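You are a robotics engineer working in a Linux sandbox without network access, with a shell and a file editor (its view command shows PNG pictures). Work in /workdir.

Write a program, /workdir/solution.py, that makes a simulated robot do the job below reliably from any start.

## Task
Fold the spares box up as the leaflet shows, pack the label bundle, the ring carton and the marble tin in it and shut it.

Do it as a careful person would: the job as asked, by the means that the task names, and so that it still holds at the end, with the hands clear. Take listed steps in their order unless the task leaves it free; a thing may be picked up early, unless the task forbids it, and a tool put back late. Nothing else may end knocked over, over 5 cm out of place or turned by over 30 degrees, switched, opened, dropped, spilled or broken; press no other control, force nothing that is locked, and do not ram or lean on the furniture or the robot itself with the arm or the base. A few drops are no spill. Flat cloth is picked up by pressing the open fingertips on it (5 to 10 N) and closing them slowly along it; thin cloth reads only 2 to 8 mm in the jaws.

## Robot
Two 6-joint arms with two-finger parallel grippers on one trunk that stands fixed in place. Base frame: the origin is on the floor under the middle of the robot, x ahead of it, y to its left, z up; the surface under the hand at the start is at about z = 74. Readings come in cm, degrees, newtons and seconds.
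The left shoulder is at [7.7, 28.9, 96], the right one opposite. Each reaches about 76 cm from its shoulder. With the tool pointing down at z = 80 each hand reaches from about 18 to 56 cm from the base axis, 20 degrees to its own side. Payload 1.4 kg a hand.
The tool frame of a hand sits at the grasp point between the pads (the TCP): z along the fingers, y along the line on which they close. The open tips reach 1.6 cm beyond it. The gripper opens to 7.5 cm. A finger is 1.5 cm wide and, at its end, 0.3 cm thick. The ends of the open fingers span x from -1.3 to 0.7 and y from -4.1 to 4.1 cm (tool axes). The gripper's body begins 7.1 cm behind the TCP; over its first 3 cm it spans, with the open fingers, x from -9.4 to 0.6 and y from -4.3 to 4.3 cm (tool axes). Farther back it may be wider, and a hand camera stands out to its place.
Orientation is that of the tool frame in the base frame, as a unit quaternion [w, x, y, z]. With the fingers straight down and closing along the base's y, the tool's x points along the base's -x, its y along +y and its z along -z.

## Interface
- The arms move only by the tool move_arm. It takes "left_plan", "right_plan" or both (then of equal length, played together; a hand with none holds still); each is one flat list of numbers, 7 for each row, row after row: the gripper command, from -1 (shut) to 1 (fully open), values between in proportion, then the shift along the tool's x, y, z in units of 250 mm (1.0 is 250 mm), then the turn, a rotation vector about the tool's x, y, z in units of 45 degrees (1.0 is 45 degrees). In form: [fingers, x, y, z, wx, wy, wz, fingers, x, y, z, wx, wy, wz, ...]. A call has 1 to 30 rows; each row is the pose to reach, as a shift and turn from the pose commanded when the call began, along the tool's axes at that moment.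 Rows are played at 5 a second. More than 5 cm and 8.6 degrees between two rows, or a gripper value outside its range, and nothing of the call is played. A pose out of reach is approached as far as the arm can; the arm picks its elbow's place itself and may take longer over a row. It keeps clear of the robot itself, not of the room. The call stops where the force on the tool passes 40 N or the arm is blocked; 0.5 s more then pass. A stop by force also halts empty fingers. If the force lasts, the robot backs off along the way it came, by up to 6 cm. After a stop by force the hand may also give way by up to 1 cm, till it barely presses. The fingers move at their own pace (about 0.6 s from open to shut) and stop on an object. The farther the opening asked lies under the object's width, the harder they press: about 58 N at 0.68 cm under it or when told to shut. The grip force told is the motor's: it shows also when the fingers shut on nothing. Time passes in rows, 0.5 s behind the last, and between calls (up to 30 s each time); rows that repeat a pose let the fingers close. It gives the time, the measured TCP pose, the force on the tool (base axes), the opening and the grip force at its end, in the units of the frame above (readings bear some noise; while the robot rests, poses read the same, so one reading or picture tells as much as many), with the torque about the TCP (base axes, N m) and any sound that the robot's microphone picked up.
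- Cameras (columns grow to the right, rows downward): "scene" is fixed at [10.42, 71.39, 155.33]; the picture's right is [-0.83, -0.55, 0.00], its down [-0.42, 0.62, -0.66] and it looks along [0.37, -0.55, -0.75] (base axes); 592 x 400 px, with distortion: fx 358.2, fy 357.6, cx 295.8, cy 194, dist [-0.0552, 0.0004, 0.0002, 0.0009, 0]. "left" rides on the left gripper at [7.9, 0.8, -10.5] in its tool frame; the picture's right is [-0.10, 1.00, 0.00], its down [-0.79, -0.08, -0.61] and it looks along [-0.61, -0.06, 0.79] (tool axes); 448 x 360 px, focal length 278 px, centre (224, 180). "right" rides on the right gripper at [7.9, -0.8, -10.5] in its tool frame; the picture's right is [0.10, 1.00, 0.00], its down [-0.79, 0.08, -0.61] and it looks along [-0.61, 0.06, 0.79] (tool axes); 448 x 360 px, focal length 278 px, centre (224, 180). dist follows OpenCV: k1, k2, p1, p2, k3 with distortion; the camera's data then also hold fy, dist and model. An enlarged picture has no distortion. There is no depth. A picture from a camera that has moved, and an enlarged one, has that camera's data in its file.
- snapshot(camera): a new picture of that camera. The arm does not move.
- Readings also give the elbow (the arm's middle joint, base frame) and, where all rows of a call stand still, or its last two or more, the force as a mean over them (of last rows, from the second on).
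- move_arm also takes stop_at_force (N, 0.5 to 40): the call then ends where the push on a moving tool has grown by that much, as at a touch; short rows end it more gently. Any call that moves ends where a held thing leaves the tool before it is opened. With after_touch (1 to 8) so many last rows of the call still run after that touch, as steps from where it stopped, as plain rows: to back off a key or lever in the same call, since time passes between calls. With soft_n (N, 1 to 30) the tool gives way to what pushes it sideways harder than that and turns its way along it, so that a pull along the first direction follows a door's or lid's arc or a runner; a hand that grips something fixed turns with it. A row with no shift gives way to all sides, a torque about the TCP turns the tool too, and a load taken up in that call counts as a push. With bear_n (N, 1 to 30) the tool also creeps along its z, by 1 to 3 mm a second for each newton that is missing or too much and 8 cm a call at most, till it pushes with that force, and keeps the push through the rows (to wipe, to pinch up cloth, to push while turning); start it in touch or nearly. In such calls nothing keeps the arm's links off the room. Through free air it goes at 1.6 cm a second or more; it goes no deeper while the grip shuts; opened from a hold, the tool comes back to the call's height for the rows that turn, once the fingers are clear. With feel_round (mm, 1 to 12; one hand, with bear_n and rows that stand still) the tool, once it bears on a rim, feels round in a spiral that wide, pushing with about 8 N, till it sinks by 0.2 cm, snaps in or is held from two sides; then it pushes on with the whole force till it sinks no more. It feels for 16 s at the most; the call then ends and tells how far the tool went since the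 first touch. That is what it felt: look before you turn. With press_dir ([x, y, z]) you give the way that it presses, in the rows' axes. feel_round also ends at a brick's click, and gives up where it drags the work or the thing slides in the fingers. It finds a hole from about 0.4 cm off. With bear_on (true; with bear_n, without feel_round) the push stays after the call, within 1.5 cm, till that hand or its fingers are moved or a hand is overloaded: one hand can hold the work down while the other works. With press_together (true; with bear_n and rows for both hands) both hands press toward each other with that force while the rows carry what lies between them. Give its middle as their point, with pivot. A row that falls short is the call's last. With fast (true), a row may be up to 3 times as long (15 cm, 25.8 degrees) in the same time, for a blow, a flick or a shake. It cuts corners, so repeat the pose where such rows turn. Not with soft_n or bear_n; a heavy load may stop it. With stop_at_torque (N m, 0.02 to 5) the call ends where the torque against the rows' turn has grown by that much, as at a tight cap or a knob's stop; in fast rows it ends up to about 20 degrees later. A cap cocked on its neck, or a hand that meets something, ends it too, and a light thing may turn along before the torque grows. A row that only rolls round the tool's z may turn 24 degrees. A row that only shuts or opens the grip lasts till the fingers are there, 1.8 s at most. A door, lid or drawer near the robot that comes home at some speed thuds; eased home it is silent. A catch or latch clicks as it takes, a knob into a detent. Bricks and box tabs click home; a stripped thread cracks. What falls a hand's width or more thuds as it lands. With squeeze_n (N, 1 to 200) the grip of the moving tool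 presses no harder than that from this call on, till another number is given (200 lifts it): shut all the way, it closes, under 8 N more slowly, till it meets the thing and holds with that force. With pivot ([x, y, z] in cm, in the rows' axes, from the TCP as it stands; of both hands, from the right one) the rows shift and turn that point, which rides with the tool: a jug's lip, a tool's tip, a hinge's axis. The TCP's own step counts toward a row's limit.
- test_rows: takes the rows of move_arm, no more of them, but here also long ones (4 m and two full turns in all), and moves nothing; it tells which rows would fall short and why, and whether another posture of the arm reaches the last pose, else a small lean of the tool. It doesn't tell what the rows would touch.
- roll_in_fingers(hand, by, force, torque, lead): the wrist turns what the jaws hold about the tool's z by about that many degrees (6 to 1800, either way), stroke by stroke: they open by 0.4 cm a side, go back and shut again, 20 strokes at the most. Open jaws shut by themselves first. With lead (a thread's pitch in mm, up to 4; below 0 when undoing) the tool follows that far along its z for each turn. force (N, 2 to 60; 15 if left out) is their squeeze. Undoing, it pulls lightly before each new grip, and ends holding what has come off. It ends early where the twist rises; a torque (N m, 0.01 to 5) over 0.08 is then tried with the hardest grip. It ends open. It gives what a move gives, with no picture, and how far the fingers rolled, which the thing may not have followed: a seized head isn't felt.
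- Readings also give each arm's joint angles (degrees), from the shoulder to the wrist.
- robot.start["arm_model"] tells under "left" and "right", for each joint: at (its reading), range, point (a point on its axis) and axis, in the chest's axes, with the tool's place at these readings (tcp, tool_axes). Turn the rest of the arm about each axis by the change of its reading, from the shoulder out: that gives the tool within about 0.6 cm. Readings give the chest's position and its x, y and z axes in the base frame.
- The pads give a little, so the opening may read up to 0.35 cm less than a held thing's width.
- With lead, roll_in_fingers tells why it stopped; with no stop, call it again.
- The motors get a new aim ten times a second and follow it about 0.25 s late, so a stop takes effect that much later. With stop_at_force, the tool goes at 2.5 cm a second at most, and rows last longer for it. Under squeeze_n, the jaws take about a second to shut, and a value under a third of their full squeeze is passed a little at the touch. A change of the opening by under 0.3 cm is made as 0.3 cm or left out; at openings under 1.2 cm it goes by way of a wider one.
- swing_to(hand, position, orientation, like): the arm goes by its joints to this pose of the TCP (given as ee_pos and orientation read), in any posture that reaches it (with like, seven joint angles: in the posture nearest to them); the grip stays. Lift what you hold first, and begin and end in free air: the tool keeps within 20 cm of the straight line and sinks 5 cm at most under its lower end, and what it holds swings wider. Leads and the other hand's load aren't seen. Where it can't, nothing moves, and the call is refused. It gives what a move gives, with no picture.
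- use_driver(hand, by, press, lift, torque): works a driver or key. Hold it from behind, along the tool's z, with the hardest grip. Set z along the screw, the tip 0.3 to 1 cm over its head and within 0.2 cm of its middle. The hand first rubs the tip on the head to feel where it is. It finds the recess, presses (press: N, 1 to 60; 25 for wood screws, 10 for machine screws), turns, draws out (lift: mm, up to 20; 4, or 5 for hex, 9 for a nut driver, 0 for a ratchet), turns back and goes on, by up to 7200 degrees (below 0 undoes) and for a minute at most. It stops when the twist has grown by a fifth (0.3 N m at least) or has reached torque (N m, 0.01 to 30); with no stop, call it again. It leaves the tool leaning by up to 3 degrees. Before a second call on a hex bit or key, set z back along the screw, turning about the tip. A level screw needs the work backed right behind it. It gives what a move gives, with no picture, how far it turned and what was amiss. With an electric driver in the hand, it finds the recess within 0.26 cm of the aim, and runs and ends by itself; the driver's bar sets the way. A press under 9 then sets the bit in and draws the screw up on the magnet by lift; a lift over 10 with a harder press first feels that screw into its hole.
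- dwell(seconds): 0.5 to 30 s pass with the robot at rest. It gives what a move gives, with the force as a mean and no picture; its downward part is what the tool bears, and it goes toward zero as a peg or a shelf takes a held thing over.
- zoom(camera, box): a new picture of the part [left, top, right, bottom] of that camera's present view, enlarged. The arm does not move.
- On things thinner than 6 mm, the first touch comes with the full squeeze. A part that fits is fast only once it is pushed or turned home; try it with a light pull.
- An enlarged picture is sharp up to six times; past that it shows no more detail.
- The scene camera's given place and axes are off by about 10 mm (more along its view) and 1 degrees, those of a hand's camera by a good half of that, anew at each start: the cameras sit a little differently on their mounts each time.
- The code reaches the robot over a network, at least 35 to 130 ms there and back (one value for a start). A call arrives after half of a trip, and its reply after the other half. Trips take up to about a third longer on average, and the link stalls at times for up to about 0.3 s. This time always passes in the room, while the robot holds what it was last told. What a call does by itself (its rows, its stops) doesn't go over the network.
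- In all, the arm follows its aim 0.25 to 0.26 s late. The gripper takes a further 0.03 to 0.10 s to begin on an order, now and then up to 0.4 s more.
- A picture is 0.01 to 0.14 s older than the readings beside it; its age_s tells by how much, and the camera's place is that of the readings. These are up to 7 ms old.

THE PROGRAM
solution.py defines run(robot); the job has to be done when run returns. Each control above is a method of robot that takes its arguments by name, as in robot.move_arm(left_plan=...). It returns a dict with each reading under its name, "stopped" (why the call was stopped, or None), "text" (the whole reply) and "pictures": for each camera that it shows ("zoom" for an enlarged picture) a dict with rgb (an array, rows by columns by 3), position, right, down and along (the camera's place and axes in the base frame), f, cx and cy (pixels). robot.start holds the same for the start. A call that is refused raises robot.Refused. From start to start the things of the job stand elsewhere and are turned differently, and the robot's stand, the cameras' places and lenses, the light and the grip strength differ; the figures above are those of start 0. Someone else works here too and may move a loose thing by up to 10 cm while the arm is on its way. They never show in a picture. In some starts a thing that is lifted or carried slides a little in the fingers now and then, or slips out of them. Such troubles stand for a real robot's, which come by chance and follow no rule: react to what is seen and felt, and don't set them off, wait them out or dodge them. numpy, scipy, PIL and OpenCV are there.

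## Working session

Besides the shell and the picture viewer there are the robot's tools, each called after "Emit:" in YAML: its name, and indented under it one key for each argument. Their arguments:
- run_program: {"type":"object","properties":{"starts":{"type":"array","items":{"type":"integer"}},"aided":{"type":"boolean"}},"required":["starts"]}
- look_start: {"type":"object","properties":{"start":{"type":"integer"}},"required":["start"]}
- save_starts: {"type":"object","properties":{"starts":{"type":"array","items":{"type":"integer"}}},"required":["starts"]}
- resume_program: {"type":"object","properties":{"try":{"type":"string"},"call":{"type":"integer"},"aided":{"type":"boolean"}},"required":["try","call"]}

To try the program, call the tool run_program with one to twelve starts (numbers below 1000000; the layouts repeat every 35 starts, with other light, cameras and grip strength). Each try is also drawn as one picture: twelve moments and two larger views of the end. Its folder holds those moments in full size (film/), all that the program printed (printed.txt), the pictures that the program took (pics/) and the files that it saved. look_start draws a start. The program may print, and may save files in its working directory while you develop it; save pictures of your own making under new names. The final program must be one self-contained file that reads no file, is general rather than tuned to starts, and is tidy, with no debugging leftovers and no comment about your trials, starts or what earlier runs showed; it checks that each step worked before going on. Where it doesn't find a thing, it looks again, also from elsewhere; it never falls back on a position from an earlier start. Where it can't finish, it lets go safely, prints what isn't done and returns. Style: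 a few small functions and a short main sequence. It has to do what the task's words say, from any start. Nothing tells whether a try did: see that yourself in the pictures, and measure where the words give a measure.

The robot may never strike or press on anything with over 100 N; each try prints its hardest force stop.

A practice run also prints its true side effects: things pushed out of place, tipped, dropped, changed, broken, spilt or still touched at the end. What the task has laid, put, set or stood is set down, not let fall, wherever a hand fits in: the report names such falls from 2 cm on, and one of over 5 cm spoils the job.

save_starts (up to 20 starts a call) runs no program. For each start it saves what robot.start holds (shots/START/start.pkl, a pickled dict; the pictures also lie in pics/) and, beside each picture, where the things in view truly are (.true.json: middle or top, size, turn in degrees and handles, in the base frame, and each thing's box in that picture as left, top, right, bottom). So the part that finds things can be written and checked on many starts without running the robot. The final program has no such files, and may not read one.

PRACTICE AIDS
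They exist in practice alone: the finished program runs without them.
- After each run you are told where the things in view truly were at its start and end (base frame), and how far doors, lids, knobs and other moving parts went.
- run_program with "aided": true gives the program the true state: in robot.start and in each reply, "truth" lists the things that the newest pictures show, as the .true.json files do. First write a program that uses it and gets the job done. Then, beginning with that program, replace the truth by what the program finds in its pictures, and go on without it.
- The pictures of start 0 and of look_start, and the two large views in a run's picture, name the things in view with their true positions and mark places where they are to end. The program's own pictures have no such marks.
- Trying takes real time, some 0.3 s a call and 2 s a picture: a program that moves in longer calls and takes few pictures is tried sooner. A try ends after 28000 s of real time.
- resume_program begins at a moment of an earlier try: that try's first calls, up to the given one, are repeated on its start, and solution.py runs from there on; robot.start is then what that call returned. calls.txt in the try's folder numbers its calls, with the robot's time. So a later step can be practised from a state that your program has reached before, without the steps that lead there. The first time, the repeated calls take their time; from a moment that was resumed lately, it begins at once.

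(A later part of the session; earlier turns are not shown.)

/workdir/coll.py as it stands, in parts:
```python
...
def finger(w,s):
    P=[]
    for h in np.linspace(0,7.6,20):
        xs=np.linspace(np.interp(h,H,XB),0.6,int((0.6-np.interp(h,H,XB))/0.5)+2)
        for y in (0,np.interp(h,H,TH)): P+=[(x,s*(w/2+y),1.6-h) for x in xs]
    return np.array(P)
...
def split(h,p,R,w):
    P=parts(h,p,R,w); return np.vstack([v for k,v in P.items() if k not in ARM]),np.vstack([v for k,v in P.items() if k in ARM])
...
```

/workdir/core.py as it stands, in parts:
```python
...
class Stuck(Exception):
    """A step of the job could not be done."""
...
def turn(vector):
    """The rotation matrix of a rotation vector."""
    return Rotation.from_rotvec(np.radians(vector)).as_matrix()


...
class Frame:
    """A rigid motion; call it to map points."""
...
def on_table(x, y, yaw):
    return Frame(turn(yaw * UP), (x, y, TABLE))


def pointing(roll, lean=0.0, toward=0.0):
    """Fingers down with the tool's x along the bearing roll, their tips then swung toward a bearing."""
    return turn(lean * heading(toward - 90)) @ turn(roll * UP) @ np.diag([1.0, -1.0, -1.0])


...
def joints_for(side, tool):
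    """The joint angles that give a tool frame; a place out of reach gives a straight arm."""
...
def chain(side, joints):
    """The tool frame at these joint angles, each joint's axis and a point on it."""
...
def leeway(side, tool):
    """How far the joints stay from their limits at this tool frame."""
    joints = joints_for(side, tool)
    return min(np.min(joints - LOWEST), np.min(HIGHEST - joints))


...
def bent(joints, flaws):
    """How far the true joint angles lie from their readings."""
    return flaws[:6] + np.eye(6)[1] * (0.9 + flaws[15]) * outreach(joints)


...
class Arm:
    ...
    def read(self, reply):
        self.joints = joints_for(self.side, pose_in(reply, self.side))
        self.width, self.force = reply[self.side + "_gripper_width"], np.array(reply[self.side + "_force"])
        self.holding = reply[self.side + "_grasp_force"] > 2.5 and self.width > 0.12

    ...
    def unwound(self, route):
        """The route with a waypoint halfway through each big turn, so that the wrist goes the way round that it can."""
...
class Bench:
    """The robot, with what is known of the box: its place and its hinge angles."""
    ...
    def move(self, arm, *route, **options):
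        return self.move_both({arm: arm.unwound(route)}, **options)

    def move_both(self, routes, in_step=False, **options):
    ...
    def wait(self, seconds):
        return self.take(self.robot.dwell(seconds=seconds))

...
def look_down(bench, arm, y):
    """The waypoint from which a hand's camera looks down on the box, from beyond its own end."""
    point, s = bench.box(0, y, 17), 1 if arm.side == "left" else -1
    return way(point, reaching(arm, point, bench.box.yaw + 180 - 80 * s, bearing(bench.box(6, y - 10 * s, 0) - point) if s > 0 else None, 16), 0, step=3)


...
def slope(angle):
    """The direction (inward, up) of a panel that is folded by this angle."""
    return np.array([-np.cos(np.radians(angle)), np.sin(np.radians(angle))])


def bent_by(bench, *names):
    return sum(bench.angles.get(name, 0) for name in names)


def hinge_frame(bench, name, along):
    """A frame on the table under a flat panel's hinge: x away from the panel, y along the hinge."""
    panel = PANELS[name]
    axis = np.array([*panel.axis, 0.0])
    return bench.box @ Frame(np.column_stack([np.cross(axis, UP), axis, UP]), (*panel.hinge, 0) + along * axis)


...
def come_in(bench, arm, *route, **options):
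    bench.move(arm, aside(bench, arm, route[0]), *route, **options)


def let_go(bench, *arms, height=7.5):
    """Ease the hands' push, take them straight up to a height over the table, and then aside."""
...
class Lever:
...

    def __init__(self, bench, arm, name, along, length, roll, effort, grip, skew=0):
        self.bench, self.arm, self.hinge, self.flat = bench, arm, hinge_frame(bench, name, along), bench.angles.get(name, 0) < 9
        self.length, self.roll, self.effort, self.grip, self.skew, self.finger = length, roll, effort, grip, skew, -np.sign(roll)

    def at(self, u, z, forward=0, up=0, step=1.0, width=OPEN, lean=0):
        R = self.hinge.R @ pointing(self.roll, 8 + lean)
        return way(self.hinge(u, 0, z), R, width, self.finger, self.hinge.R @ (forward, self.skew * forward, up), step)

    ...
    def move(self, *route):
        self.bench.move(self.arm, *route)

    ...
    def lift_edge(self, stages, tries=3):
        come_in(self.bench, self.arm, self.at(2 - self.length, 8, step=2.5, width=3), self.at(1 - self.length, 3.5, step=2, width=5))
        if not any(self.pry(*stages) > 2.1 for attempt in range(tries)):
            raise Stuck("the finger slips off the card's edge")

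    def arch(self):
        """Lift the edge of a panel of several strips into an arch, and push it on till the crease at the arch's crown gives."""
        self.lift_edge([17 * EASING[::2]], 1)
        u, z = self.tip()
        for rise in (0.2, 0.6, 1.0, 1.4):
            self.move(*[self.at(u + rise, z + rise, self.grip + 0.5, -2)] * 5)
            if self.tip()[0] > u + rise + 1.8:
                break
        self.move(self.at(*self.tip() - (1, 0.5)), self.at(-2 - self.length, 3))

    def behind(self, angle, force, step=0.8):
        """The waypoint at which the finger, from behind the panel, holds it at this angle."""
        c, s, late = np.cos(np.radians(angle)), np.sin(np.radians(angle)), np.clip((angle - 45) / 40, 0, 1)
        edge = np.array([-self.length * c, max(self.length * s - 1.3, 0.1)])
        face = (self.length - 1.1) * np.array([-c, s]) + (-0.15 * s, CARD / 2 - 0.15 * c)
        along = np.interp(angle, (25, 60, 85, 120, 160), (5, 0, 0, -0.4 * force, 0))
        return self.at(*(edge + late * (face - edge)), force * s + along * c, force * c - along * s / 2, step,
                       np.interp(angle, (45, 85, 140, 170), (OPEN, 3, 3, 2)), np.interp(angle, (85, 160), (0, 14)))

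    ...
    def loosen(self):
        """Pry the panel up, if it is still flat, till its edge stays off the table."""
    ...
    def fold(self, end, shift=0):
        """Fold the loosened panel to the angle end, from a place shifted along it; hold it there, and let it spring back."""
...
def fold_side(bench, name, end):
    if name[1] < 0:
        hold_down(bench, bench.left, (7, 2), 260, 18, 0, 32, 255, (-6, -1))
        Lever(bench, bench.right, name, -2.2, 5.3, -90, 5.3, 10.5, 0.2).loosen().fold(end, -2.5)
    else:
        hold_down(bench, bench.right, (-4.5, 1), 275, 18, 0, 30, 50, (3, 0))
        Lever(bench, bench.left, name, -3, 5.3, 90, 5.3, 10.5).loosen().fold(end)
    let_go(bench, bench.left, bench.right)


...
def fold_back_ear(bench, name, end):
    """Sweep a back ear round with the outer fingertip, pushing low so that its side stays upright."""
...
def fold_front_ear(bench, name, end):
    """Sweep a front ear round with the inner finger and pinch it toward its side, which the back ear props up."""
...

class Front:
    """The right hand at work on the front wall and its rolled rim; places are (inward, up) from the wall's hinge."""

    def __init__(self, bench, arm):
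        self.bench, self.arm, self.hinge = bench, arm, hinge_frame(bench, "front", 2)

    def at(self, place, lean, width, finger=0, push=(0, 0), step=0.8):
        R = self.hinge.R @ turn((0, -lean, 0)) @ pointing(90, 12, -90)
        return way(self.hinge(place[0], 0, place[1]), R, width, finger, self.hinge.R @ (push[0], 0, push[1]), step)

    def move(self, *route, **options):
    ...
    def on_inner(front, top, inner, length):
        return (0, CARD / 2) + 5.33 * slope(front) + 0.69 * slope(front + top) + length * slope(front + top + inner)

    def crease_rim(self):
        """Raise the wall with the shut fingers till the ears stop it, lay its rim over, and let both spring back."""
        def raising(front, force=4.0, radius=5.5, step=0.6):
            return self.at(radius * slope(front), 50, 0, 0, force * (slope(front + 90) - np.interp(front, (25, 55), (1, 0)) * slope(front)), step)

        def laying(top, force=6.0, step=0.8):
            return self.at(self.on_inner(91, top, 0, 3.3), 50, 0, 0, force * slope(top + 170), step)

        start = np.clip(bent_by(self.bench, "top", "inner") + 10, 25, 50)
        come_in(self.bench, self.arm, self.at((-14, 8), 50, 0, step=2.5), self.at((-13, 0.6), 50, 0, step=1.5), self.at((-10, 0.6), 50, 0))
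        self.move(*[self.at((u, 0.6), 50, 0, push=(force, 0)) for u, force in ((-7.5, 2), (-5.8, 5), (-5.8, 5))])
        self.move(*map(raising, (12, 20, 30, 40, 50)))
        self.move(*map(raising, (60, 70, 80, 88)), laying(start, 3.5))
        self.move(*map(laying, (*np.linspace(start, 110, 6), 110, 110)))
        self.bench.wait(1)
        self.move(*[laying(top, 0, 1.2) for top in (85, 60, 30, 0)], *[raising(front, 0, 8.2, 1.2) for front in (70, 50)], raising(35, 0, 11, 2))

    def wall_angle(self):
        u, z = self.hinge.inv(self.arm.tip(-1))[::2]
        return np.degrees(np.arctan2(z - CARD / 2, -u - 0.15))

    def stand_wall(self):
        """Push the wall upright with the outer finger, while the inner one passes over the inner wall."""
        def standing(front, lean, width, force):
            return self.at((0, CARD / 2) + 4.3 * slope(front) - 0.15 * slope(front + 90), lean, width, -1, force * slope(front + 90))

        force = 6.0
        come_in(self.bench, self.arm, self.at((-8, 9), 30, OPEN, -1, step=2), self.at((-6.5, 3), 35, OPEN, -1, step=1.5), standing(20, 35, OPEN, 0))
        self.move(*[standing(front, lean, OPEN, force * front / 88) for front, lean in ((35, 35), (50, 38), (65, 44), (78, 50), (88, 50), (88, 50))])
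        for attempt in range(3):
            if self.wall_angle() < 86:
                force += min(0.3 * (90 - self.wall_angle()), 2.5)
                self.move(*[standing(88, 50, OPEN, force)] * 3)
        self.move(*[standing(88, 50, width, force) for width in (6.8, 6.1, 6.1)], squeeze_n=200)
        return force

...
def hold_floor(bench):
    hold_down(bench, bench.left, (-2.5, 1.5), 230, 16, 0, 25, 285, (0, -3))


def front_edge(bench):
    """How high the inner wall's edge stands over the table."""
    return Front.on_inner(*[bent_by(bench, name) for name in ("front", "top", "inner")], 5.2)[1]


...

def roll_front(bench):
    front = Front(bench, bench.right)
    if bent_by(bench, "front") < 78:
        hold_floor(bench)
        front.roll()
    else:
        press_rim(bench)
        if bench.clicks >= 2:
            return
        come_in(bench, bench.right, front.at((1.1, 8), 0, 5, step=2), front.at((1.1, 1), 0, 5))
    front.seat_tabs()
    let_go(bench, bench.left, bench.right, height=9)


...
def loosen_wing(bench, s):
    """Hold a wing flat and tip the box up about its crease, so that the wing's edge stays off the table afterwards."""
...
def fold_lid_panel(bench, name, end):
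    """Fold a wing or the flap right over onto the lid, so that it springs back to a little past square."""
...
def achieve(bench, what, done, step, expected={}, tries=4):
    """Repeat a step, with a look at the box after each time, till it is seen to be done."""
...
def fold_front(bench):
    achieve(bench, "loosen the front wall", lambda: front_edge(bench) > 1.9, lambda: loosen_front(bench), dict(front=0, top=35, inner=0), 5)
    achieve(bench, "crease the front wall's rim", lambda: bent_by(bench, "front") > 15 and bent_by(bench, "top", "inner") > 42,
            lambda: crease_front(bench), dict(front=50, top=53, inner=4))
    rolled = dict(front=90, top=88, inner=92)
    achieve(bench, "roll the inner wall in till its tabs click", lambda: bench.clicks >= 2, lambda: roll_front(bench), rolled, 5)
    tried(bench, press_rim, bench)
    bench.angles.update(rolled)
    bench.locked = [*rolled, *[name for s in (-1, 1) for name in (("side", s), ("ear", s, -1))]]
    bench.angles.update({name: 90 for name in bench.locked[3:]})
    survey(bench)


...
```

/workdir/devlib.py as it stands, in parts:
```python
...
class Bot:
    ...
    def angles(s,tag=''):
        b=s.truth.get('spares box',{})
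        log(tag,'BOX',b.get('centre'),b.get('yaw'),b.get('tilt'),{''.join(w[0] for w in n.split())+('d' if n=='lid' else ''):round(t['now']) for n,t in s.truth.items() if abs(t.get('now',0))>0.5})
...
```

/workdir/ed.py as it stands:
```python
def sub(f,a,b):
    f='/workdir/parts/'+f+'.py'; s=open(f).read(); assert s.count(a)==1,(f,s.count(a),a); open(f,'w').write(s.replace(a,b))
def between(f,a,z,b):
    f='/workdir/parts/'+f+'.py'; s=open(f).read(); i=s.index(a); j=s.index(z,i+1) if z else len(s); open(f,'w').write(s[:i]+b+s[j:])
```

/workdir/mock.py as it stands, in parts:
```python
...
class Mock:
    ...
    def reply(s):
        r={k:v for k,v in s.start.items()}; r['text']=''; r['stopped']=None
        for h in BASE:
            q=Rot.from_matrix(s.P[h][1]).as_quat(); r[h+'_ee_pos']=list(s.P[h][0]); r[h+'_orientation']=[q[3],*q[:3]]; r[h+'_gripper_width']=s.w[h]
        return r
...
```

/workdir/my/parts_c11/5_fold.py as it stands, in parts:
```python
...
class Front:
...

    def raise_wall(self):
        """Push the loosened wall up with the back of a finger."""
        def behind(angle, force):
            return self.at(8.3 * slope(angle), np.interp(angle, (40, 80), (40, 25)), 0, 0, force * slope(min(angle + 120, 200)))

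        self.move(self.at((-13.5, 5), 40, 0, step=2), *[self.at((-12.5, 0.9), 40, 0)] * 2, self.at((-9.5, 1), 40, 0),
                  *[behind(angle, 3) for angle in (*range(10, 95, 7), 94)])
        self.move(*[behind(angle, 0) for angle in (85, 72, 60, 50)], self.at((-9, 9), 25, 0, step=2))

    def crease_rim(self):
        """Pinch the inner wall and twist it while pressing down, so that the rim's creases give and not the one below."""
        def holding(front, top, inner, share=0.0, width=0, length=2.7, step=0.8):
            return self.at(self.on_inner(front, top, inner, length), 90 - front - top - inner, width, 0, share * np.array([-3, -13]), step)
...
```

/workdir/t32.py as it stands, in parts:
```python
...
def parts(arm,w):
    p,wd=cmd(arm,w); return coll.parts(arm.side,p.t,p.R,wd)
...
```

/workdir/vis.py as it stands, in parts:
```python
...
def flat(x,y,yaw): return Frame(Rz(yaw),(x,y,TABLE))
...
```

```bash
cd /workdir; cat t33.py | head -40; sed -n 1,60p parts/2_vis.py
```

```text
from core import *
import coll
np.set_printoptions(precision=0,suppress=True,linewidth=200)
class B: pass
b=B(); b.box=on_table(37.5,15,0); b.angles={}
L=bench_left=None
class A: side='left'; flaws=np.zeros(16)
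pt=b.box(-2.5,1.5,.27); Rl=reaching(A,pt,230,285,25); Lw=way(pt,Rl,0).tool
PL=coll.parts('left',Lw.t,Lw.R,0)
for along in (2,0,-2):
  h=hinge_frame(b,'front',along)
  for side in (-12,0,12,20):
    out=[]
    for lean in (0,-10,-20,-30,-40):
        R=h.R@turn((0,-lean,0))@pointing(90,side,-90); t=way(h(-5.33,0,.4),R,0).tool
        j=joints_for('right',t); out.append('%3.0f/%4.1f'%(leeway('right',t),coll.dist(PL,coll.parts('right',t.t,t.R,0))[0]))
    print(along,side,*out,j)
# ---------------------------------------------------------------- the box's shape

CARD = 0.27
Panel = namedtuple("Panel", "parent hinge axis corners")


def both(corners):
    """Complete the corners of a panel that is symmetric about the box's middle line."""
    return corners + [(-x, y) for x, y in reversed(corners)]


def box_panels():
    """The blank's panels in flat box coordinates, each after its parent; -1 is the near side."""
    panels = {
        "floor": Panel(None, (0, 0), (1, 0), both([(10.15, -7.9), (10.15, 7.9)])),
        "front": Panel("floor", (0, -7.9), (-1, 0), both([(10.2, -13.23), (10.2, -7.9)])),
        "top": Panel("front", (0, -13.23), (-1, 0), both([(9.95, -13.92), (9.95, -13.23)])),
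        "inner": Panel("top", (0, -13.92), (-1, 0), both(
            [(3.9, -19.1), (4.1, -19.4), (7.1, -19.4), (7.3, -19.1), (9.7, -19.1), (9.93, -13.92)])),
        "back": Panel("floor", (0, 7.9), (1, 0), both([(10.1, 7.9), (10.1, 13.19)])),
        "lid": Panel("back", (0, 13.19), (1, 0), both([(9.7, 13.19), (9.7, 27.92)])),
        "flap": Panel("lid", (0, 27.92), (1, 0), both([(9.3, 27.92), (8.3, 32.35)])),
    }
    ear = [(10.4, 7.57), (15.3, 7.57), (15.3, 11.5), (14.3, 13.45), (10.4, 13.45)]
    wing = [(9.7, 13.7), (11.3, 14.6), (12.8, 16.3), (14.15, 18.6), (14.15, 25.4), (9.7, 27.2)]
    for s in (-1, 1):
        side = [(10.15, -7.57), (15.45, -7.57), (15.45, 7.57), (10.15, 7.57)]
        panels["side", s] = Panel("floor", (s * 10.15, 0), (0, -s), [(s * x, y) for x, y in side][::s])
        panels["wing", s] = Panel("lid", (s * 9.7, 0), (0, -s), [(s * x, y) for x, y in wing][::s])
        for e in (-1, 1):
            panels["ear", s, e] = Panel(("side", s), (0, e * 7.57), (e, 0), [(s * x, e * y) for x, y in ear][::s * e])
    return panels


PANELS = box_panels()


def folded(angles):
    """For each panel, the frame that takes its flat coordinates to where these hinge angles put it."""
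    frames = {None: Frame()}
    turns = turn([angles.get(name, 0) * np.array([*panel.axis, 0.0]) for name, panel in PANELS.items()])
    for (name, panel), R in zip(PANELS.items(), turns):
        pivot = np.array([*panel.hinge, CARD / 2])
        frames[name] = frames[panel.parent] @ Frame(R, pivot - R @ pivot)
    return np.array([frames[name].R for name in PANELS]), np.array([frames[name].t for name in PANELS])


def bounds(corners):
    """The eight lines (outward normal, offset) that bound a panel, taken as convex."""
    hull = cv2.convexHull(np.float32(corners))[:, 0]
    sides = np.roll(hull, -1, axis=0) - hull
    outward = np.c_[sides[:, 1], -sides[:, 0]] / np.linalg.norm(sides, axis=1)[:, None]
    return np.resize(np.c_[outward, (hull * outward).sum(1)], (8, 3)).T


BOUNDS = np.array([bounds(panel.corners) for panel in PANELS.values()])


def within(points, margin=0.0):
    """For each panel, which flat points lie in it when it is grown by a margin."""
```

```bash
cd /workdir; cat > gaps.py <<'E'
"""per-call clearances (commanded poses, with feedforward) of a step: arm pairs / hand pairs"""
import sys,pickle,numpy as np
sys.path.insert(0,'/workdir')
import core,coll,mock,kin
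from core import *
from scipy.spatial import cKDTree
def two(A,B):
    best={0:(15,'',''),1:(15,'','')}
    for k,a in A.items():
        t=cKDTree(a)
        for l,b in B.items():
            arm=int(k in coll.ARM or l in coll.ARM)
            d=t.query(b[::2],distance_upper_bound=best[arm][0]+2.1)[0].min()-2*arm
            if d<best[arm][0]: best[arm]=(d,k,l)
    return best
def trace(f,box=(37.5,15,0),angles={},every=3,show=True):
    r=mock.Mock(17); b=Bench(r); b.box=on_table(*box); b.angles=dict(angles); out=[]; st={'on':False}
    def move_arm(left_plan=None,right_plan=None,**kw):
        pl={h:np.reshape(v,(-1,7)) for h,v in (('left',left_plan),('right',right_plan)) if v is not None}
        P0=dict(r.P); n=len(next(iter(pl.values()))); g={0:(15,'',''),1:(15,'','')}; lim=99
        for i in range(n):
            for h,v in pl.items():
                p0,R0=P0[h]; r.P[h]=(p0+R0@v[i,1:4]*25,R0@turn(v[i,4:]*45)); r.w[h]=(v[i,0]+1)*3.75
            if st['on'] and (i%every==0 or i==n-1):
                x=two(*[coll.parts(h,*r.P[h],r.w[h]) for h in ('left','right')]); g={k:min(g[k],x[k]) for k in g}
                lim=min(lim,*[leeway(h,Frame(r.P[h][1],r.P[h][0])) for h in pl])
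        if st['on']:
            fr=sys._getframe(1)
            while fr.f_code.co_name in ('move','work','move_both','come_in','mb'): fr=fr.f_back
            out.append((fr.f_code.co_name[:7],g[1],g[0],lim))
        return r.reply()
    r.move_arm=move_arm
    def take(reply):
        for a in (b.left,b.right):
            j=joints_for(a.side,a.goal.tool); a.joints=j-bent(j,a.flaws); a.width=a.goal.width; a.holding=True
        return reply
    b.take=take
    b.move_both({arm: arm.unwound([look_down(b, arm, y)]) for arm, y in {b.left: 33 if box[1] < 9 else 18, b.right: -14}.items()})
    st['on']=True
    try: f(b)
    except Stuck as e: print('Stuck',e)
    if show: print(' '.join(f"{n}:{a[0]:.1f}{a[1][:1]}{a[2][:1]}/{h[0]:.1f}"+(f'!{l:.0f}' if l<3 else '') for n,a,h,l in out if a[0]<9 or h[0]<4 or l<3))
    return out
E
cat > t34.py <<'E'
from gaps import *
import time; t=time.time()
trace(lambda b: fold_side(b,('side',-1),159))
print(time.time()-t)
trace(lambda b: fold_side(b,('side',1),155))
for s in (-1,1): trace(lambda b: fold_back_ear(b,('ear',s,1),166))
for s in (-1,1): trace(lambda b: fold_front_ear(b,('ear',s,-1),158))
for f in (loosen_front,roll_front,press_rim): trace(f)
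L=(37.2,3,0)
for s in (-1,1):
    trace(lambda b: loosen_wing(b,s),L); trace(lambda b: fold_lid_panel(b,('wing',s),174),L)
trace(lambda b: fold_lid_panel(b,'flap',98),L)
trace(raise_lid,L,dict(flap=55)); trace(shut_lid,L,dict(flap=55))
E
python3 t34.py
```

```text
lift_ed:3.9fw/9.0 meet_ed:6.5fw/8.3 meet_ed:5.9fw/6.0 meet_ed:5.2fw/4.4 pry:2.0fw/2.7 pry:1.7fw/2.6 pry:1.6fw/2.6 withdra:2.8fw/5.3 fold:3.4fw/5.9 fold:3.5fw/4.5 fold:4.8fw/4.4 fold:7.0fw/6.1 fold:8.1fw/7.1 fold:4.0fw/7.1 let_go:4.7fw/10.6
0.5054004192352295
hold_do:5.1bw/7.8 meet_ed:8.4fw/11.3 meet_ed:6.4fw/8.2 pry:5.9fw/8.0 pry:5.3fw/7.9 pry:4.6fw/7.3 withdra:6.6fw/9.1 fold:7.9fw/11.4 fold:6.5fw/8.8 fold:6.2fw/8.1 fold:7.2fw/8.8 fold:7.8bw/9.4 fold:8.4bw/10.4 let_go:5.3fw/11.5
swing_e:7.6cw/9.4 swing_e:7.4cw/9.5
swing_e:3.2cw/8.0 swing_e:4.1cw/8.2
swing_e:6.2fw/6.9 swing_e:6.3fw/7.0
swing_e:8.6wf/10.1 swing_e:8.1wf/10.4

stand_w:7.8wf/6.5 stand_w:8.9wf/6.6 roll:8.9ww/6.3 roll:7.5ww/5.4 roll:7.2ww/5.4 seat_ta:5.0ww/3.2 seat_ta:5.5ww/3.5 seat_ta:4.2ww/2.7 seat_ta:4.2ww/2.7 seat_ta:5.4ww/3.7 seat_ta:6.5ww/4.7 let_go:6.8ww/3.1


hold_do:7.8cf/5.3 hold_do:7.4cf/8.1 lift_ed:5.8cf/9.7 meet_ed:6.1cf/8.6 meet_ed:3.8cf/8.3 meet_ed:3.1cw/7.8 pry:2.4cw/7.9 pry:2.5cw/9.4 pry:2.6cw/9.8 withdra:3.8cf/9.5 fold:3.1cw/8.7 fold:3.0cf/9.5 fold:2.9cf/8.9 fold:4.5cf/7.6 fold:5.9cf/7.6 fold:6.1cf/7.5 fold:3.6cf/7.7 let_go:4.7cf/1.0
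loosen_:12.7fw/15.0!1
hold_do:5.0fw/5.3 meet_ed:6.0fw/7.5 meet_ed:4.7fw/4.6 pry:3.8fw/4.9 pry:3.5fw/7.2 pry:3.2fw/7.2 withdra:5.6fw/8.2 fold:6.0fw/7.9 fold:5.8fw/7.6 fold:5.4fw/7.4 fold:7.1fw/6.1 fold:8.1bw/5.8 fold:8.2bw/5.7 fold:8.0fw/6.6 let_go:4.0fw/3.9
meet_ed:7.0fw/9.0 meet_ed:6.2fw/7.6 pry:5.8fw/7.2 pry:5.6fw/8.1 pry:5.4fw/8.2 withdra:7.4fw/9.8 fold:7.3fw/9.6 fold:7.8fw/10.4 fold:7.6fw/10.2 fold:8.5fw/11.1 let_go:7.7fw/4.6
raise_l:5.5fw/8.7 raise_l:7.4fw/10.4
shut_li:3.6fw/4.5 shut_li:7.3bw/4.9
```

```bash
cd /workdir; cat > t35.py <<'E'
import glob,re,numpy as np
from core import *
np.set_printoptions(precision=1,suppress=True,linewidth=200)
def segd(a,b,c,d):
    s=np.linspace(0,1,41)[:,None]; P=a+s*(b-a); Q=c+s*(d-c); D=np.linalg.norm(P[:,None]-Q[None],axis=2); i,j=np.unravel_index(D.argmin(),D.shape); return D[i,j],i/40,j/40
rows=[]
for f in sorted(glob.glob('runs/1[0-2]*/log.txt')):
    T=open(f).read().split('\n')
    for i,l in enumerate(T):
        m=re.search(r"model gap.*?([-\d.]+)\), '(\w+)', '(\w+)'\) l \S+ j(\S+) r \S+ j(\S+)",l)
        if m and 'row 1:' not in T[i-1]:
            jl,jr=[np.array(m.group(k).split(','),float) for k in (4,5)]
            (tl,al,pl),(tr,ar,pr)=chain('left',jl),chain('right',jr)
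            top=pr[4]-8*ar[4]
            out=[]
            for nm,(a,b) in dict(up=(pl[1],pl[2]),fo=(pl[2],pl[3])).items():
                for n2,(c,d) in dict(top=(pr[4],top),j4=(pr[3],pr[4]),fo=(pr[2],pr[3])).items(): out.append('%s-%s %.1f@%.1f'%(nm,n2,*segd(a,b,c,d)[:2]))
            print(f[5:-8],m.group(1)[:3],m.group(2)[0]+m.group(3)[0],*out,pl[2],pr[3],top)
E
python3 t35.py | awk 'NR%2==1' | cut -c1-210 | tail -14
```

```text
121_start11 2.2 fw up-top 12.4@0.6 up-j4 11.9@0.7 up-fo 12.3@0.7 fo-top 16.2@0.1 fo-j4 14.3@0.0 fo-fo 14.3@0.0 [ 31.5  29.7 108. ] [ 23.8  17.7 106.9] [21.1 10.6 99.2]
121_start13 4.1 fw up-top 12.3@0.5 up-j4 12.3@0.5 up-fo 13.7@0.6 fo-top 17.8@0.0 fo-j4 16.9@0.0 fo-fo 16.9@0.0 [ 31.7  29.7 107.6] [ 20.6  16.9 107.5] [18.5 10.1 99.3]
121_start13 4.1 fw up-top 12.2@0.5 up-j4 12.1@0.5 up-fo 13.1@0.6 fo-top 17.9@0.1 fo-j4 16.2@0.0 fo-fo 16.2@0.0 [ 30.7  30.  109.4] [ 20.7  17.4 107.4] [18.6 10.6 99.2]
121_start14 2.8 fw up-top 12.8@0.6 up-j4 12.4@0.6 up-fo 13.0@0.7 fo-top 16.9@0.1 fo-j4 15.1@0.0 fo-fo 15.1@0.0 [ 31.2  29.7 108.7] [ 22.9  17.1 107.4] [20.4 10.1 99.5]
121_start3 3.6 fw up-top 12.1@0.5 up-j4 11.7@0.6 up-fo 12.3@0.7 fo-top 17.2@0.1 fo-j4 15.1@0.0 fo-fo 15.1@0.0 [ 31.2  29.8 108.7] [ 21.9  18.  107.1] [19.5 10.7 99.4]
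121_start3 3.7 fw up-top 12.4@0.5 up-j4 11.6@0.6 up-fo 11.8@0.7 fo-top 17.6@0.2 fo-j4 15.0@0.0 fo-fo 15.0@0.0 [ 29.4  29.6 111.4] [ 20.9  18.  107.1] [18.6 10.7 99.4]
121_start3 3.0 fw up-top 12.9@0.5 up-j4 12.0@0.8 up-fo 12.0@0.8 fo-top 16.7@0.2 fo-j4 13.7@0.1 fo-fo 13.7@0.1 [ 25.   29.3 116.2] [ 20.7  17.5 110.5] [ 18.4  10.1 102.8]
121_start5 4.1 fw up-top 12.1@0.5 up-j4 11.7@0.6 up-fo 12.1@0.7 fo-top 17.8@0.1 fo-j4 15.4@0.0 fo-fo 15.4@0.0 [ 30.3  29.8 110.2] [ 20.9  18.  107.2] [18.6 10.7 99.4]
121_start7 6.6 fw up-top 15.4@0.5 up-j4 13.8@0.7 up-fo 13.8@0.7 fo-top 20.6@0.1 fo-j4 16.2@0.0 fo-fo 16.2@0.0 [ 25.7  29.9 115.6] [ 22.2  16.4 107.4] [19.6  9.2 99.6]
121_start7 4.1 fw up-top 12.4@0.5 up-j4 12.1@0.6 up-fo 12.5@0.6 fo-top 18.1@0.2 fo-j4 15.9@0.0 fo-fo 15.9@0.0 [ 29.5  31.1 111.3] [ 20.8  18.4 107.5] [18.6 11.2 99.6]
121_start7 3.6 fw up-top 13.3@0.5 up-j4 12.8@0.7 up-fo 12.8@0.7 fo-top 17.8@0.2 fo-j4 15.0@0.0 fo-fo 15.0@0.0 [ 25.5  31.3 115.7] [ 20.8  18.1 110.2] [ 18.6  10.9 102.3]
121_start8 3.9 fw up-top 11.2@0.5 up-j4 10.7@0.6 up-fo 11.1@0.7 fo-top 17.1@0.1 fo-j4 14.5@0.0 fo-fo 14.5@0.0 [ 31.   29.7 109. ] [ 21.1  19.2 107.2] [18.8 11.5 99.9]
121_start8 4.5 fw up-top 13.4@0.5 up-j4 12.6@0.7 up-fo 12.6@0.7 fo-top 18.0@0.1 fo-j4 14.6@0.0 fo-fo 14.6@0.0 [ 26.9  29.9 114.4] [ 21.   17.4 109.9] [ 18.6   9.7 102.6]
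121_start9 2.4 fw up-top 13.5@0.6 up-j4 13.0@0.7 up-fo 13.2@0.8 fo-top 16.6@0.1 fo-j4 14.7@0.0 fo-fo 14.7@0.0 [ 31.2  29.6 108.5] [ 24.3  16.6 107.2] [21.5  9.5 99.5]
```

```bash
cd /workdir; python3 - <<'E'
s=open('gaps.py').read()
s=s.replace("def trace(","""def axes(P):
    L=[]
    for h in ('left','right'):
        p=chain(h,joints_for(h,Frame(P[h][1],P[h][0])))[2]; t=np.linspace(0,1,21)[:,None]
        L.append(np.vstack([p[i]+t*(p[i+1]-p[i]) for i in (1,2,3)]))
    D=np.linalg.norm(L[0][:,None]-L[1][None],axis=2); i,j=np.unravel_index(D.argmin(),D.shape)
    return D[i,j],'ufw'[i//21]+'ufw'[j//21]
def trace(""")
s=s.replace("g={0:(15,'',''),1:(15,'','')}; lim=99","g={0:(15,'',''),1:(15,'','')}; lim=99; ax=(99,'')")
s=s.replace("                lim=min(","                ax=min(ax,axes(r.P)); lim=min(")
s=s.replace("g[1],g[0],lim))","g[1],g[0],lim,ax))")
s=s.replace("""/{h[0]:.1f}"+""","""/{h[0]:.1f}/{x[0]:.1f}{x[1]}"+""").replace("for n,a,h,l in out if a[0]<9 or h[0]<4 or l<3","for n,a,h,l,x in out if a[0]<4 or h[0]<3 or l<3 or x[0]<15.5")
open('gaps.py','w').write(s)
E
python3 t34.py; grep -B6 -m1 "would meet" runs/121_start9/log.txt | cut -c1-170; grep -B3 -m1 "would meet" runs/121_start7/log.txt | cut -c1-170;  grep -h "survey m" runs/121_start{0,2,4,6}/log.txt | grep -v "=" | cut -c1-60 | head -12
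```

```text
lift_ed:3.9fw/9.0/12.7uf meet_ed:6.5fw/8.3/12.9uf meet_ed:5.9fw/6.0/13.8uf meet_ed:5.2fw/4.4/14.3uf pry:2.0fw/2.7/13.7uw pry:1.7fw/2.6/13.7uw pry:1.6fw/2.6/13.8uw withdra:2.8fw/5.3/13.1uw fold:3.4fw/5.9/13.8uw fold:3.5fw/4.5/16.0uw fold:4.0fw/7.1/15.4uw
0.5788455009460449


swing_e:3.2cw/8.0/26.1ww



seat_ta:4.2ww/2.7/18.0ww seat_ta:4.2ww/2.7/18.0ww


meet_ed:3.8cf/8.3/24.9wf meet_ed:3.1cw/7.8/24.7wf pry:2.4cw/7.9/24.6wf pry:2.5cw/9.4/25.1wf pry:2.6cw/9.8/25.2wf withdra:3.8cf/9.5/25.6wf fold:3.1cw/8.7/25.0wf fold:3.0cf/9.5/25.2wf fold:2.9cf/8.9/25.1wf fold:3.6cf/7.7/25.3wf let_go:4.7cf/1.0/23.9ww
loosen_:12.7fw/15.0/26.1fw!1
hold_do:5.0fw/5.3/13.9uf pry:3.8fw/4.9/20.1uf pry:3.5fw/7.2/21.0uf pry:3.2fw/7.2/21.2uf let_go:4.0fw/3.9/14.8uf


shut_li:3.6fw/4.5/18.0fw
113 slide l -0.5,23.7,-0.2 e-0.5,-0.3,-0.2 F0,-0,6 w0.0 r -0.5,-12.3,0.1 e-0.5,-0.3,0.1 F0,2,9 w0.0 
114 slide l -3.1,22.1,-0.1 e-0.6,-0.4,0.1 F5,3,8 w0.0 r 0.1,-13.9,0.2 e-0.3,-0.6,0.1 F1,8,7 w0.0 [38.5,16.4 -1] 
115 slide l -3.3,22.1,7.9 e-0.1,0.0,0.0 F-1,-0,-2 w0.0 r 0.2,-13.9,8.0 e0.1,0.1,-0.2 F-1,1,-2 w0.0 
116 let_go l -0.8,23.7,9.3 e-0.1,0.0,-0.1 F0,1,-1 w0.0 r -0.2,-17.1,9.4 e0.0,-0.2,0.0 F4,4,0 w0.0 
119 survey m760 37.4,15.1,-1.0
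121 come_in l 6.0,1.8,-0.1 e-1.0,-0.2,-0.4 F4,2,20 w0.0 
STUCK a pose was out of reach ['ched as far as the arm can: row 10 (row 10: the arm would meet the other arm; short by 0.6 cm and 1.0 degrees)']
  find marbl 20.5,-23.7,142.5 true 20.9,-23.7,75.0,-169.0,0.0
  target 23.5,-23.7
  find marbl 19.1,-23.9,60.0 true 20.9,-23.7,75.0,-169.0,0.0
STUCK a pose was out of reach ["hed as far as the arm can: row 1 (row 1: the arm would meet the robot's body; short by 0.3 cm and 0.0 degrees)"]
94 survey m802 38.2,14.3,3.2
122 survey m603 38.1,14.7,2.0
102 survey m799 39.0,14.2,5.6
109 survey m632 38.2,15.1,2.3
137 survey m664 38.2,14.9,1.3
190 survey m629 38.3,14.9,3.3
92 survey m811 38.3,15.2,2.1
120 survey m758 38.2,15.1,2.3
84 survey m793 38.2,14.7,3.0
140 survey m710 37.9,14.9,1.0
276 survey m733 38.1,15.1,1.0
283 survey m752 37.1,4.6,-1.0
```

```bash
cd /workdir; for s in 5 9; do echo == $s; grep -E "survey m|CK|NOTE" runs/121_start$s/log.txt | cut -c1-150 | head -14; done
```

```text
== 5
89 survey m866 38.4,15.1,1.1
CK set_up 89
STUCK a pose was out of reach ['ched as far as the arm can: row 11 (row 11: the arm would meet the other arm; short by 1.3 cm and 1.0 degrees)']
STUCK a pose was out of reach ['oached as far as the arm can: row 1 (row 1: the arm would meet the other arm; short by 2.5 cm and 2.0 degrees)']
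STUCK a pose was out of reach ['oached as far as the arm can: row 1 (row 1: the arm would meet the other arm; short by 2.2 cm and 2.0 degrees)']
STUCK a pose was out of reach ['oached as far as the arm can: row 1 (row 1: the arm would meet the other arm; short by 2.2 cm and 2.0 degrees)']
NOTE broken off
100 survey m718 35.1,15.3,0.1 e--=0(+1) s-=0(+1) e-+=0(-3)
STUCK a pose was out of reach ['ched as far as the arm can: row 11 (row 11: the arm would meet the other arm; short by 1.0 cm and 1.0 degrees)']
STUCK a pose was out of reach ['oached as far as the arm can: row 1 (row 1: the arm would meet the other arm; short by 2.1 cm and 2.0 degrees)']
STUCK a pose was out of reach ['oached as far as the arm can: row 1 (row 1: the arm would meet the other arm; short by 2.2 cm and 3.0 degrees)']
STUCK a pose was out of reach ['oached as far as the arm can: row 1 (row 1: the arm would meet the other arm; short by 1.9 cm and 1.0 degrees)']
NOTE broken off
114 survey m663 32.2,15.4,-0.9 e--=0(-3) s-=0(+85) e-+=0(-5)
== 9
112 survey m795 38.2,16.4,-4.7
CK set_up 112
119 survey m760 37.4,15.1,-1.0
STUCK a pose was out of reach ['ched as far as the arm can: row 10 (row 10: the arm would meet the other arm; short by 0.6 cm and 1.0 degrees)']
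STUCK a pose was out of reach ['oached as far as the arm can: row 1 (row 1: the arm would meet the other arm; short by 2.3 cm and 2.0 degrees)']
STUCK a pose was out of reach ['oached as far as the arm can: row 1 (row 1: the arm would meet the other arm; short by 2.2 cm and 2.0 degrees)']
STUCK a pose was out of reach ['oached as far as the arm can: row 1 (row 1: the arm would meet the other arm; short by 2.0 cm and 2.0 degrees)']
NOTE broken off
130 survey m743 34.2,15.3,-1.0 e--=0(+3) s-=0(+4) e-+=0(-3)
STUCK a pose was out of reach ['ched as far as the arm can: row 12 (row 12: the arm would meet the other arm; short by 1.6 cm and 2.0 degrees)']
STUCK a pose was out of reach ['oached as far as the arm can: row 1 (row 1: the arm would meet the other arm; short by 2.6 cm and 2.0 degrees)']
STUCK a pose was out of reach ['oached as far as the arm can: row 1 (row 1: the arm would meet the other arm; short by 2.3 cm and 2.0 degrees)']
STUCK a pose was out of reach ['oached as far as the arm can: row 1 (row 1: the arm would meet the other arm; short by 1.1 cm and 1.0 degrees)']
NOTE broken off
```

```bash
cd /workdir; python3 t33.py; for r in 115 116 117 118; do for d in runs/${r}_*; do echo == $d; grep -v -E "let_go|recover|come_in|meet_edge" $d/log.txt | cut -c1-120 | sed -n '2,13p' | sed -E 's/ e[-0-9.,]+ F/ F/'; done; done | head -70
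```

```text
2 -12  20/ 9.2   1/ 6.6 -12/ 3.8 -18/ 1.2 -25/ 1.1 [ 49.  93.  14. 113. -15.  58.]
2 0  37/ 9.2  23/ 6.7   3/ 4.2 -13/ 2.8 -20/ 2.9 [ 52.  91.  14. 108. -23.  59.]
2 12  52/ 9.0  38/ 6.2  22/ 2.8  -1/-0.4 -16/ 2.5 [ 56.  91.  14. 104. -32.  59.]
2 20  62/ 7.4  48/ 4.8  32/ 2.2  14/-1.4 -12/ 0.3 [ 58.  91.  14. 100. -38.  59.]
0 -12  14/ 9.3  -8/ 6.9 -12/ 4.3 -18/ 2.3 -24/ 1.8 [ 47.  93.  14. 112. -16.  57.]
0 0  34/ 9.2  19/ 6.7  -8/ 4.2 -13/ 2.8 -20/ 2.9 [ 50.  91.  14. 108. -24.  58.]
0 12  50/ 9.3  36/ 7.2  19/ 4.2  -8/ 4.7 -15/ 2.6 [ 54.  91.  14. 103. -33.  58.]
0 20  60/ 8.8  46/ 6.3  31/ 2.9  11/-0.3 -11/ 2.0 [ 56.  91.  14.  99. -38.  57.]
-2 -12  -8/ 9.9  -8/ 7.7 -12/ 5.6 -18/ 3.8 -24/ 2.9 [ 46.  93.  14. 112. -17.  56.]
-2 0  30/ 9.2  13/ 6.7  -8/ 4.3 -12/ 2.9 -19/ 3.0 [ 49.  91.  14. 107. -25.  56.]
-2 12  48/ 9.3  33/ 7.1  15/ 5.1  -8/ 4.6 -14/ 3.4 [ 52.  91.  14. 102. -33.  56.]
-2 20  59/ 9.5  45/ 7.4  29/ 4.2   5/ 1.2 -10/ 2.5 [ 54.  90.  14.  98. -39.  55.]
== runs/115_start17
170 pry r -2.4,-14.4,3.1 F-0,-11,0 w7.5 iw=8 wt=9 fw=6
171 pry r -2.4,-13.9,4.2 F-0,-11,3 w7.5 iw=12 wt=13 fw=9
172 pry r -2.5,-13.6,4.4 F-3,-12,2 w7.5 iw=14 wt=15
173 pry r -2.5,-16.9,2.7 F4,3,-1 w7.5 iw=0 wt=1 fw=0
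174 raise_wal r -2.1,-12.5,4.3 F0,-1,-2 w7.5 [38.2,15.4 2] 
175 raise_wal r -2.2,-15.1,2.1 F1,0,1 w1.1 
NOTE broken off
179 survey m638 38.2,14.9,2.0 s-=82(+2) front=0(+1) e-+=90(+1) top=1(-1) s+=82(+3) e--=84(-2) inner=0(-0) e++=93(+4) e+-
186 pry r -2.5,-14.5,3.0 F1,-10,-0 w7.5 iw=8 wt=10 fw=5
187 pry r -2.5,-13.9,4.3 F-2,-12,2 w7.5 iw=13 wt=16 fw=9
188 pry r -2.5,-12.8,4.8 F-3,-10,4 w7.5 iw=14 wt=37 fw=3
189 pry r -2.2,-16.4,3.1 F4,2,-2 w7.5 iw=1 wt=18 fw=0
== runs/116_start1
201 pry r -2.5,-14.4,2.8 F-0,-10,-0 w7.5 iw=7 wt=8 fw=5
202 pry r -2.5,-13.8,4.3 F-3,-12,2 w7.5 iw=13 wt=13 fw=9
203 pry r -2.7,-8.3,5.2 F-4,-4,-0 w7.5 fw=1 wt=-1 iw=-1
204 pry r -2.1,-9.3,5.0 F-5,-4,0 w7.5 
205 pry r -2.3,-17.0,3.0 F4,2,-2 w7.5 
206 raise_wal r -2.1,-12.5,4.4 F-0,1,-3 w7.5 
207 raise_wal r -2.1,-15.0,2.3 F-0,-1,1 w1.1 
NOTE broken off
211 survey m638 37.8,15.1,2.3 inner=-1(+1) e--=80(+3) top=-1(-4) s-=81(+4) front=1(+2) s+=84(-1) e++=92(-8) e+-=86(+2) e
218 pry r -2.3,-14.2,3.0 F1,-10,-0 w7.5 iw=7 wt=8 fw=6
219 pry r -2.4,-13.5,4.4 F-2,-12,2 w7.5 iw=13 wt=14 fw=10
220 pry r -2.5,-8.3,5.0 F-5,-3,0 w7.5 fw=1 wt=-1 iw=-1
== runs/117_start17
170 pry r -2.3,-14.3,3.5 F0,-11,1 w7.5 iw=10 wt=10 fw=7
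171 scoop r -2.3,-15.4,3.8 F4,-8,-0 w7.5 iw=7 wt=7 fw=2
172 scoop r -2.4,-3.8,10.4 F-4,-2,-1 w7.5 fw=0 wt=22 iw=14
173 scoop r -2.0,-14.6,8.2 F4,0,-1 w7.5 
177 survey m628 38.2,14.9,2.0 s-=82(+2) front=0(+9) e-+=90(-1) top=22(-17) s+=82(+2) e--=84(-0) inner=14(-12) e++=93(-0)
181 scoop r -2.1,-5.1,10.0 F-3,-5,0 w7.5 [38.2,15.3 2] iw=24 wt=38 fw=69 lfe=85
182 scoop r -2.0,-14.9,8.2 F4,1,-1 w7.5 iw=16 wt=24 fw=32 lfe=84
186 survey m645 38.3,14.9,2.0 front=32(+14) top=24(-19) inner=16(-16)
190 grip l -2.0,-12.7,6.1 F-1,-0,0 w2.7 [38.2,15.4 2] 
191 grip l -2.1,-12.8,6.2 F1,-1,-1 w0.2 [38.1,15.7 2] iw=19 wt=27 fw=34
192 crease_ri l -2.1,-14.8,2.9 F3,-1,10 w0.2 [38.4,15.3 2 T1] iw=35 wt=42 fw=0
193 crease_ri l -2.2,-13.7,3.0 F1,-0,8 w0.2 iw=52 wt=45
== runs/118_start1
201 pry r -2.5,-13.9,3.9 F0,-12,0 w7.5 iw=12 wt=13 fw=6
202 arch r -2.5,-12.8,4.8 F-4,-13,6 w7.5 iw=15 wt=37 fw=-0
203 arch r -2.5,-10.7,6.2 F-2,-7,10 w7.5 wt=62
204 arch r -2.3,-16.8,3.3 F4,3,-1 w7.5 iw=0 wt=38
208 survey m673 37.8,15.2,2.3 inner=0(+2) e--=80(+2) top=38(-26) s-=81(+3) front=-0(+8) s+=84(+0) e++=92(-7) e+-=86(+2) 
212 crease_ri r -2.4,-8.5,8.6 F0,-1,-2 w0.0 fw=5 wt=41
213 crease_ri r -2.9,-4.3,5.9 F-3,-2,2 w0.0 
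214 crease_ri r -3.3,-6.3,0.7 F2,-0,2 w0.0 lfe=77 ls=83
wait 
216 crease_ri r -2.1,-17.1,5.9 F3,1,-2 w0.0 
220 survey m789 37.8,15.1,2.3 inner=-0(-2) top=41(+12) front=5(-6)
224 crease_ri r -2.2,-8.5,8.7 F-0,-0,-2 w0.0 fw=7
```

```bash
cd /workdir; cp -r parts tmp/parts_121; cat ed.py; cat > e1.py <<'E'
from ed import *
sub('5_fold','''roll, effort, grip, skew=0):
        self.bench, self.arm, self.hinge, self.flat = bench, arm, hinge_frame(bench, name, along), bench.angles.get(name, 0) < 9
        self.length, self.roll, self.effort, self.grip, self.skew, self.finger = length, roll, effort, grip, skew, -np.sign(roll)
''','''roll, effort, grip, skew=0, cant=0):
        self.bench, self.arm, self.hinge, self.flat = bench, arm, hinge_frame(bench, name, along), bent_by(bench, name) < 9
        self.length, self.roll, self.effort, self.grip, self.skew, self.cant = length, roll, effort, grip, skew, cant
        self.finger, self.lean = -np.sign(roll), 8
''')
sub('5_fold',"R = self.hinge.R @ pointing(self.roll, 8 + lean)","R = self.hinge.R @ turn((self.cant, 0, 0)) @ pointing(self.roll, self.lean + lean)")
between('5_fold','    def arch(self):','    def behind(','')
sub('5_fold',"name, -2.2, 5.3, -90, 5.3, 10.5, 0.2).loosen().fold(end, -2.5)","name, -2.4, 5.3, -90, 5.3, 10.5, 0.2, 8).loosen().fold(end, -2.3)")
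sub('5_fold','''class Front:
    """The right hand at work on the front wall and its rolled rim; places are (inward, up) from the wall's hinge."""
''','''class Rim(Lever):
    """The right hand at work on the inner wall, while the front wall still lies flat."""

    def __init__(self, bench):
        super().__init__(bench, bench.right, "front", 2, 11.2, 90, 3.4, 13)

    def arch(self):
        """Lift the inner wall's edge into an arch, and push it on till the crease at the arch's crown gives."""
        u, z = Front.on_inner(*[bent_by(self.bench, name) for name in ("front", "top", "inner")], 5.2)
        if z < 1.4:
            self.lift_edge([17 * EASING[::2]], 1)
        else:
            come_in(self.bench, self.arm, self.at(u - 1.5, 9, step=2.5), self.at(u - 1.5, z - 1.2, step=1.5))
            self.move(self.at(u, z - 1.2, 7), *[self.at(u + 0.3, max(z - 1.2, 2.4), self.grip - 2 * (z > 3.6))] * 3)
        u, z = self.tip()
        for rise in (0.2, 0.6, 1.0, 1.4):
            if self.tip()[0] < min(u + rise + 1.4, -7.8):
                self.move(*[self.at(u + rise, z + rise, self.grip + 0.5, -2)] * 5)
        if self.tip()[0] > -5.2:
            raise Stuck("the finger has slipped over the inner wall's edge")

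    def crease(self):
        """Push the inner wall over, close to its foot so that the wall's top bends, till it meets the other finger."""
        def pushing(angle, reach, forward, down, width):
            return self.at(*(-5.33, CARD / 2) + reach * slope(angle) - 0.15 * slope(angle + 90), forward, -down, 0.7, width)

        self.move(pushing(76, 5.3, 7.5, 3, 6), *[pushing(86, 5.0, 6, 3, 4)] * 2)
        self.move(pushing(86, 3.8, 6.5, 6, 3), *[pushing(88, 2.3, 8, 6, 2.5)] * 3)
        self.move(pushing(100, 2.3, 11, 4, 2.5), *[pushing(120, 2.3, 12, 4, 2.5)] * 4)
        self.bench.wait(1)
        self.move(pushing(100, 2.3, 6, 2, 3), pushing(70, 2.5, 2, 0, 5), self.at(-9.5, 2.5))


class Front:
    """The right hand at work on the front wall and its rolled rim; places are (inward, up) from the wall's hinge."""
''')
between('5_fold','    def crease_rim(self):','    def wall_angle(','''    def raise_wall(self):
        """Push the shut fingers under the wall's top, take the wall up nearly to the ears, and let it spring back."""
        def raising(front, force=4.0, radius=5.5, step=0.6):
            return self.at(radius * slope(front), 50, 0, 0, force * (slope(front + 90) - np.interp(front, (25, 55), (1, 0)) * slope(front)), step)

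        come_in(self.bench, self.arm, self.at((-14, 8), 50, 0, step=2.5), self.at((-12, 0.5), 50, 0, step=1.5), self.at((-9, 0.5), 50, 0))
        self.move(*[self.at((u, 0.5), 50, 0, push=(force, 0)) for u, force in ((-7, 2), (-5.8, 5), (-5.8, 5))])
        self.move(*map(raising, (12, 20, 30, 40, 50)))
        self.move(*[raising(front, 4, 5) for front in (60, 70, 78, 78)])
        self.move(*[raising(front, force, 5, 1) for front, force in ((60, 2), (40, 0))], raising(25, 0, 11, 2))

''')
between('5_fold','        force = 6.0\n','        self.move(*[standing(88, 50, width','''        rest, across = [bent_by(self.bench, name) for name in ("front", "top", "inner")], slope(155)
        rim = 5.5 * slope(rest[0])
        rim -= np.clip((OPEN - (self.on_inner(*rest, 5.5) - rim) @ across) / 2, 0.5, 1.5) * across
        come_in(self.bench, self.arm, self.at(rim + 7.5 * slope(65), 25, OPEN, -1, step=2), self.at(rim - slope(65), 25, OPEN, -1, step=1.5))
        force, stages = 5.5, [(front, 20 + 0.34 * front) for front in (35, 50, 65, 78, 78) if front > rest[0] - 10]
        self.move(*[standing(front, lean, OPEN, force * front / 88) for front, lean in stages])
        force += np.clip(0.12 * (79 - self.wall_angle()), -2.5, 1.5)
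        for attempt in range(4):
            self.move(*[standing(88, 50, OPEN, force)] * 3)
            if self.wall_angle() > 86:
                break
            force += min(0.3 * (90 - self.wall_angle()), 2.5)
''')
between('5_fold','def front_edge(bench):','def roll_front(','''def crease_rim(bench):
    hold_floor(bench)
    rim = Rim(bench)
    rim.arch()
    rim.crease()
    let_go(bench, bench.left, bench.right, height=9)


def raise_front(bench):
    hold_floor(bench)
    Front(bench, bench.right).raise_wall()
    let_go(bench, bench.left, bench.right, height=9)


''')
between('8_job','    achieve(bench, "loosen the front wall"','    rolled = ','''    achieve(bench, "crease the front wall's rim", lambda: bent_by(bench, "top", "inner") > 45, at_place(crease_rim), dict(front=0, top=57, inner=5), 5)
    achieve(bench, "raise the front wall", lambda: bent_by(bench, "front") > 22, at_place(raise_front), dict(front=42, top=57, inner=5))
''')
E
python3 e1.py
```

```text
def sub(f,a,b):
    f='/workdir/parts/'+f+'.py'; s=open(f).read(); assert s.count(a)==1,(f,s.count(a),a); open(f,'w').write(s.replace(a,b))
def between(f,a,z,b):
    f='/workdir/parts/'+f+'.py'; s=open(f).read(); i=s.index(a); j=s.index(z,i+1) if z else len(s); open(f,'w').write(s[:i]+b+s[j:])
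```

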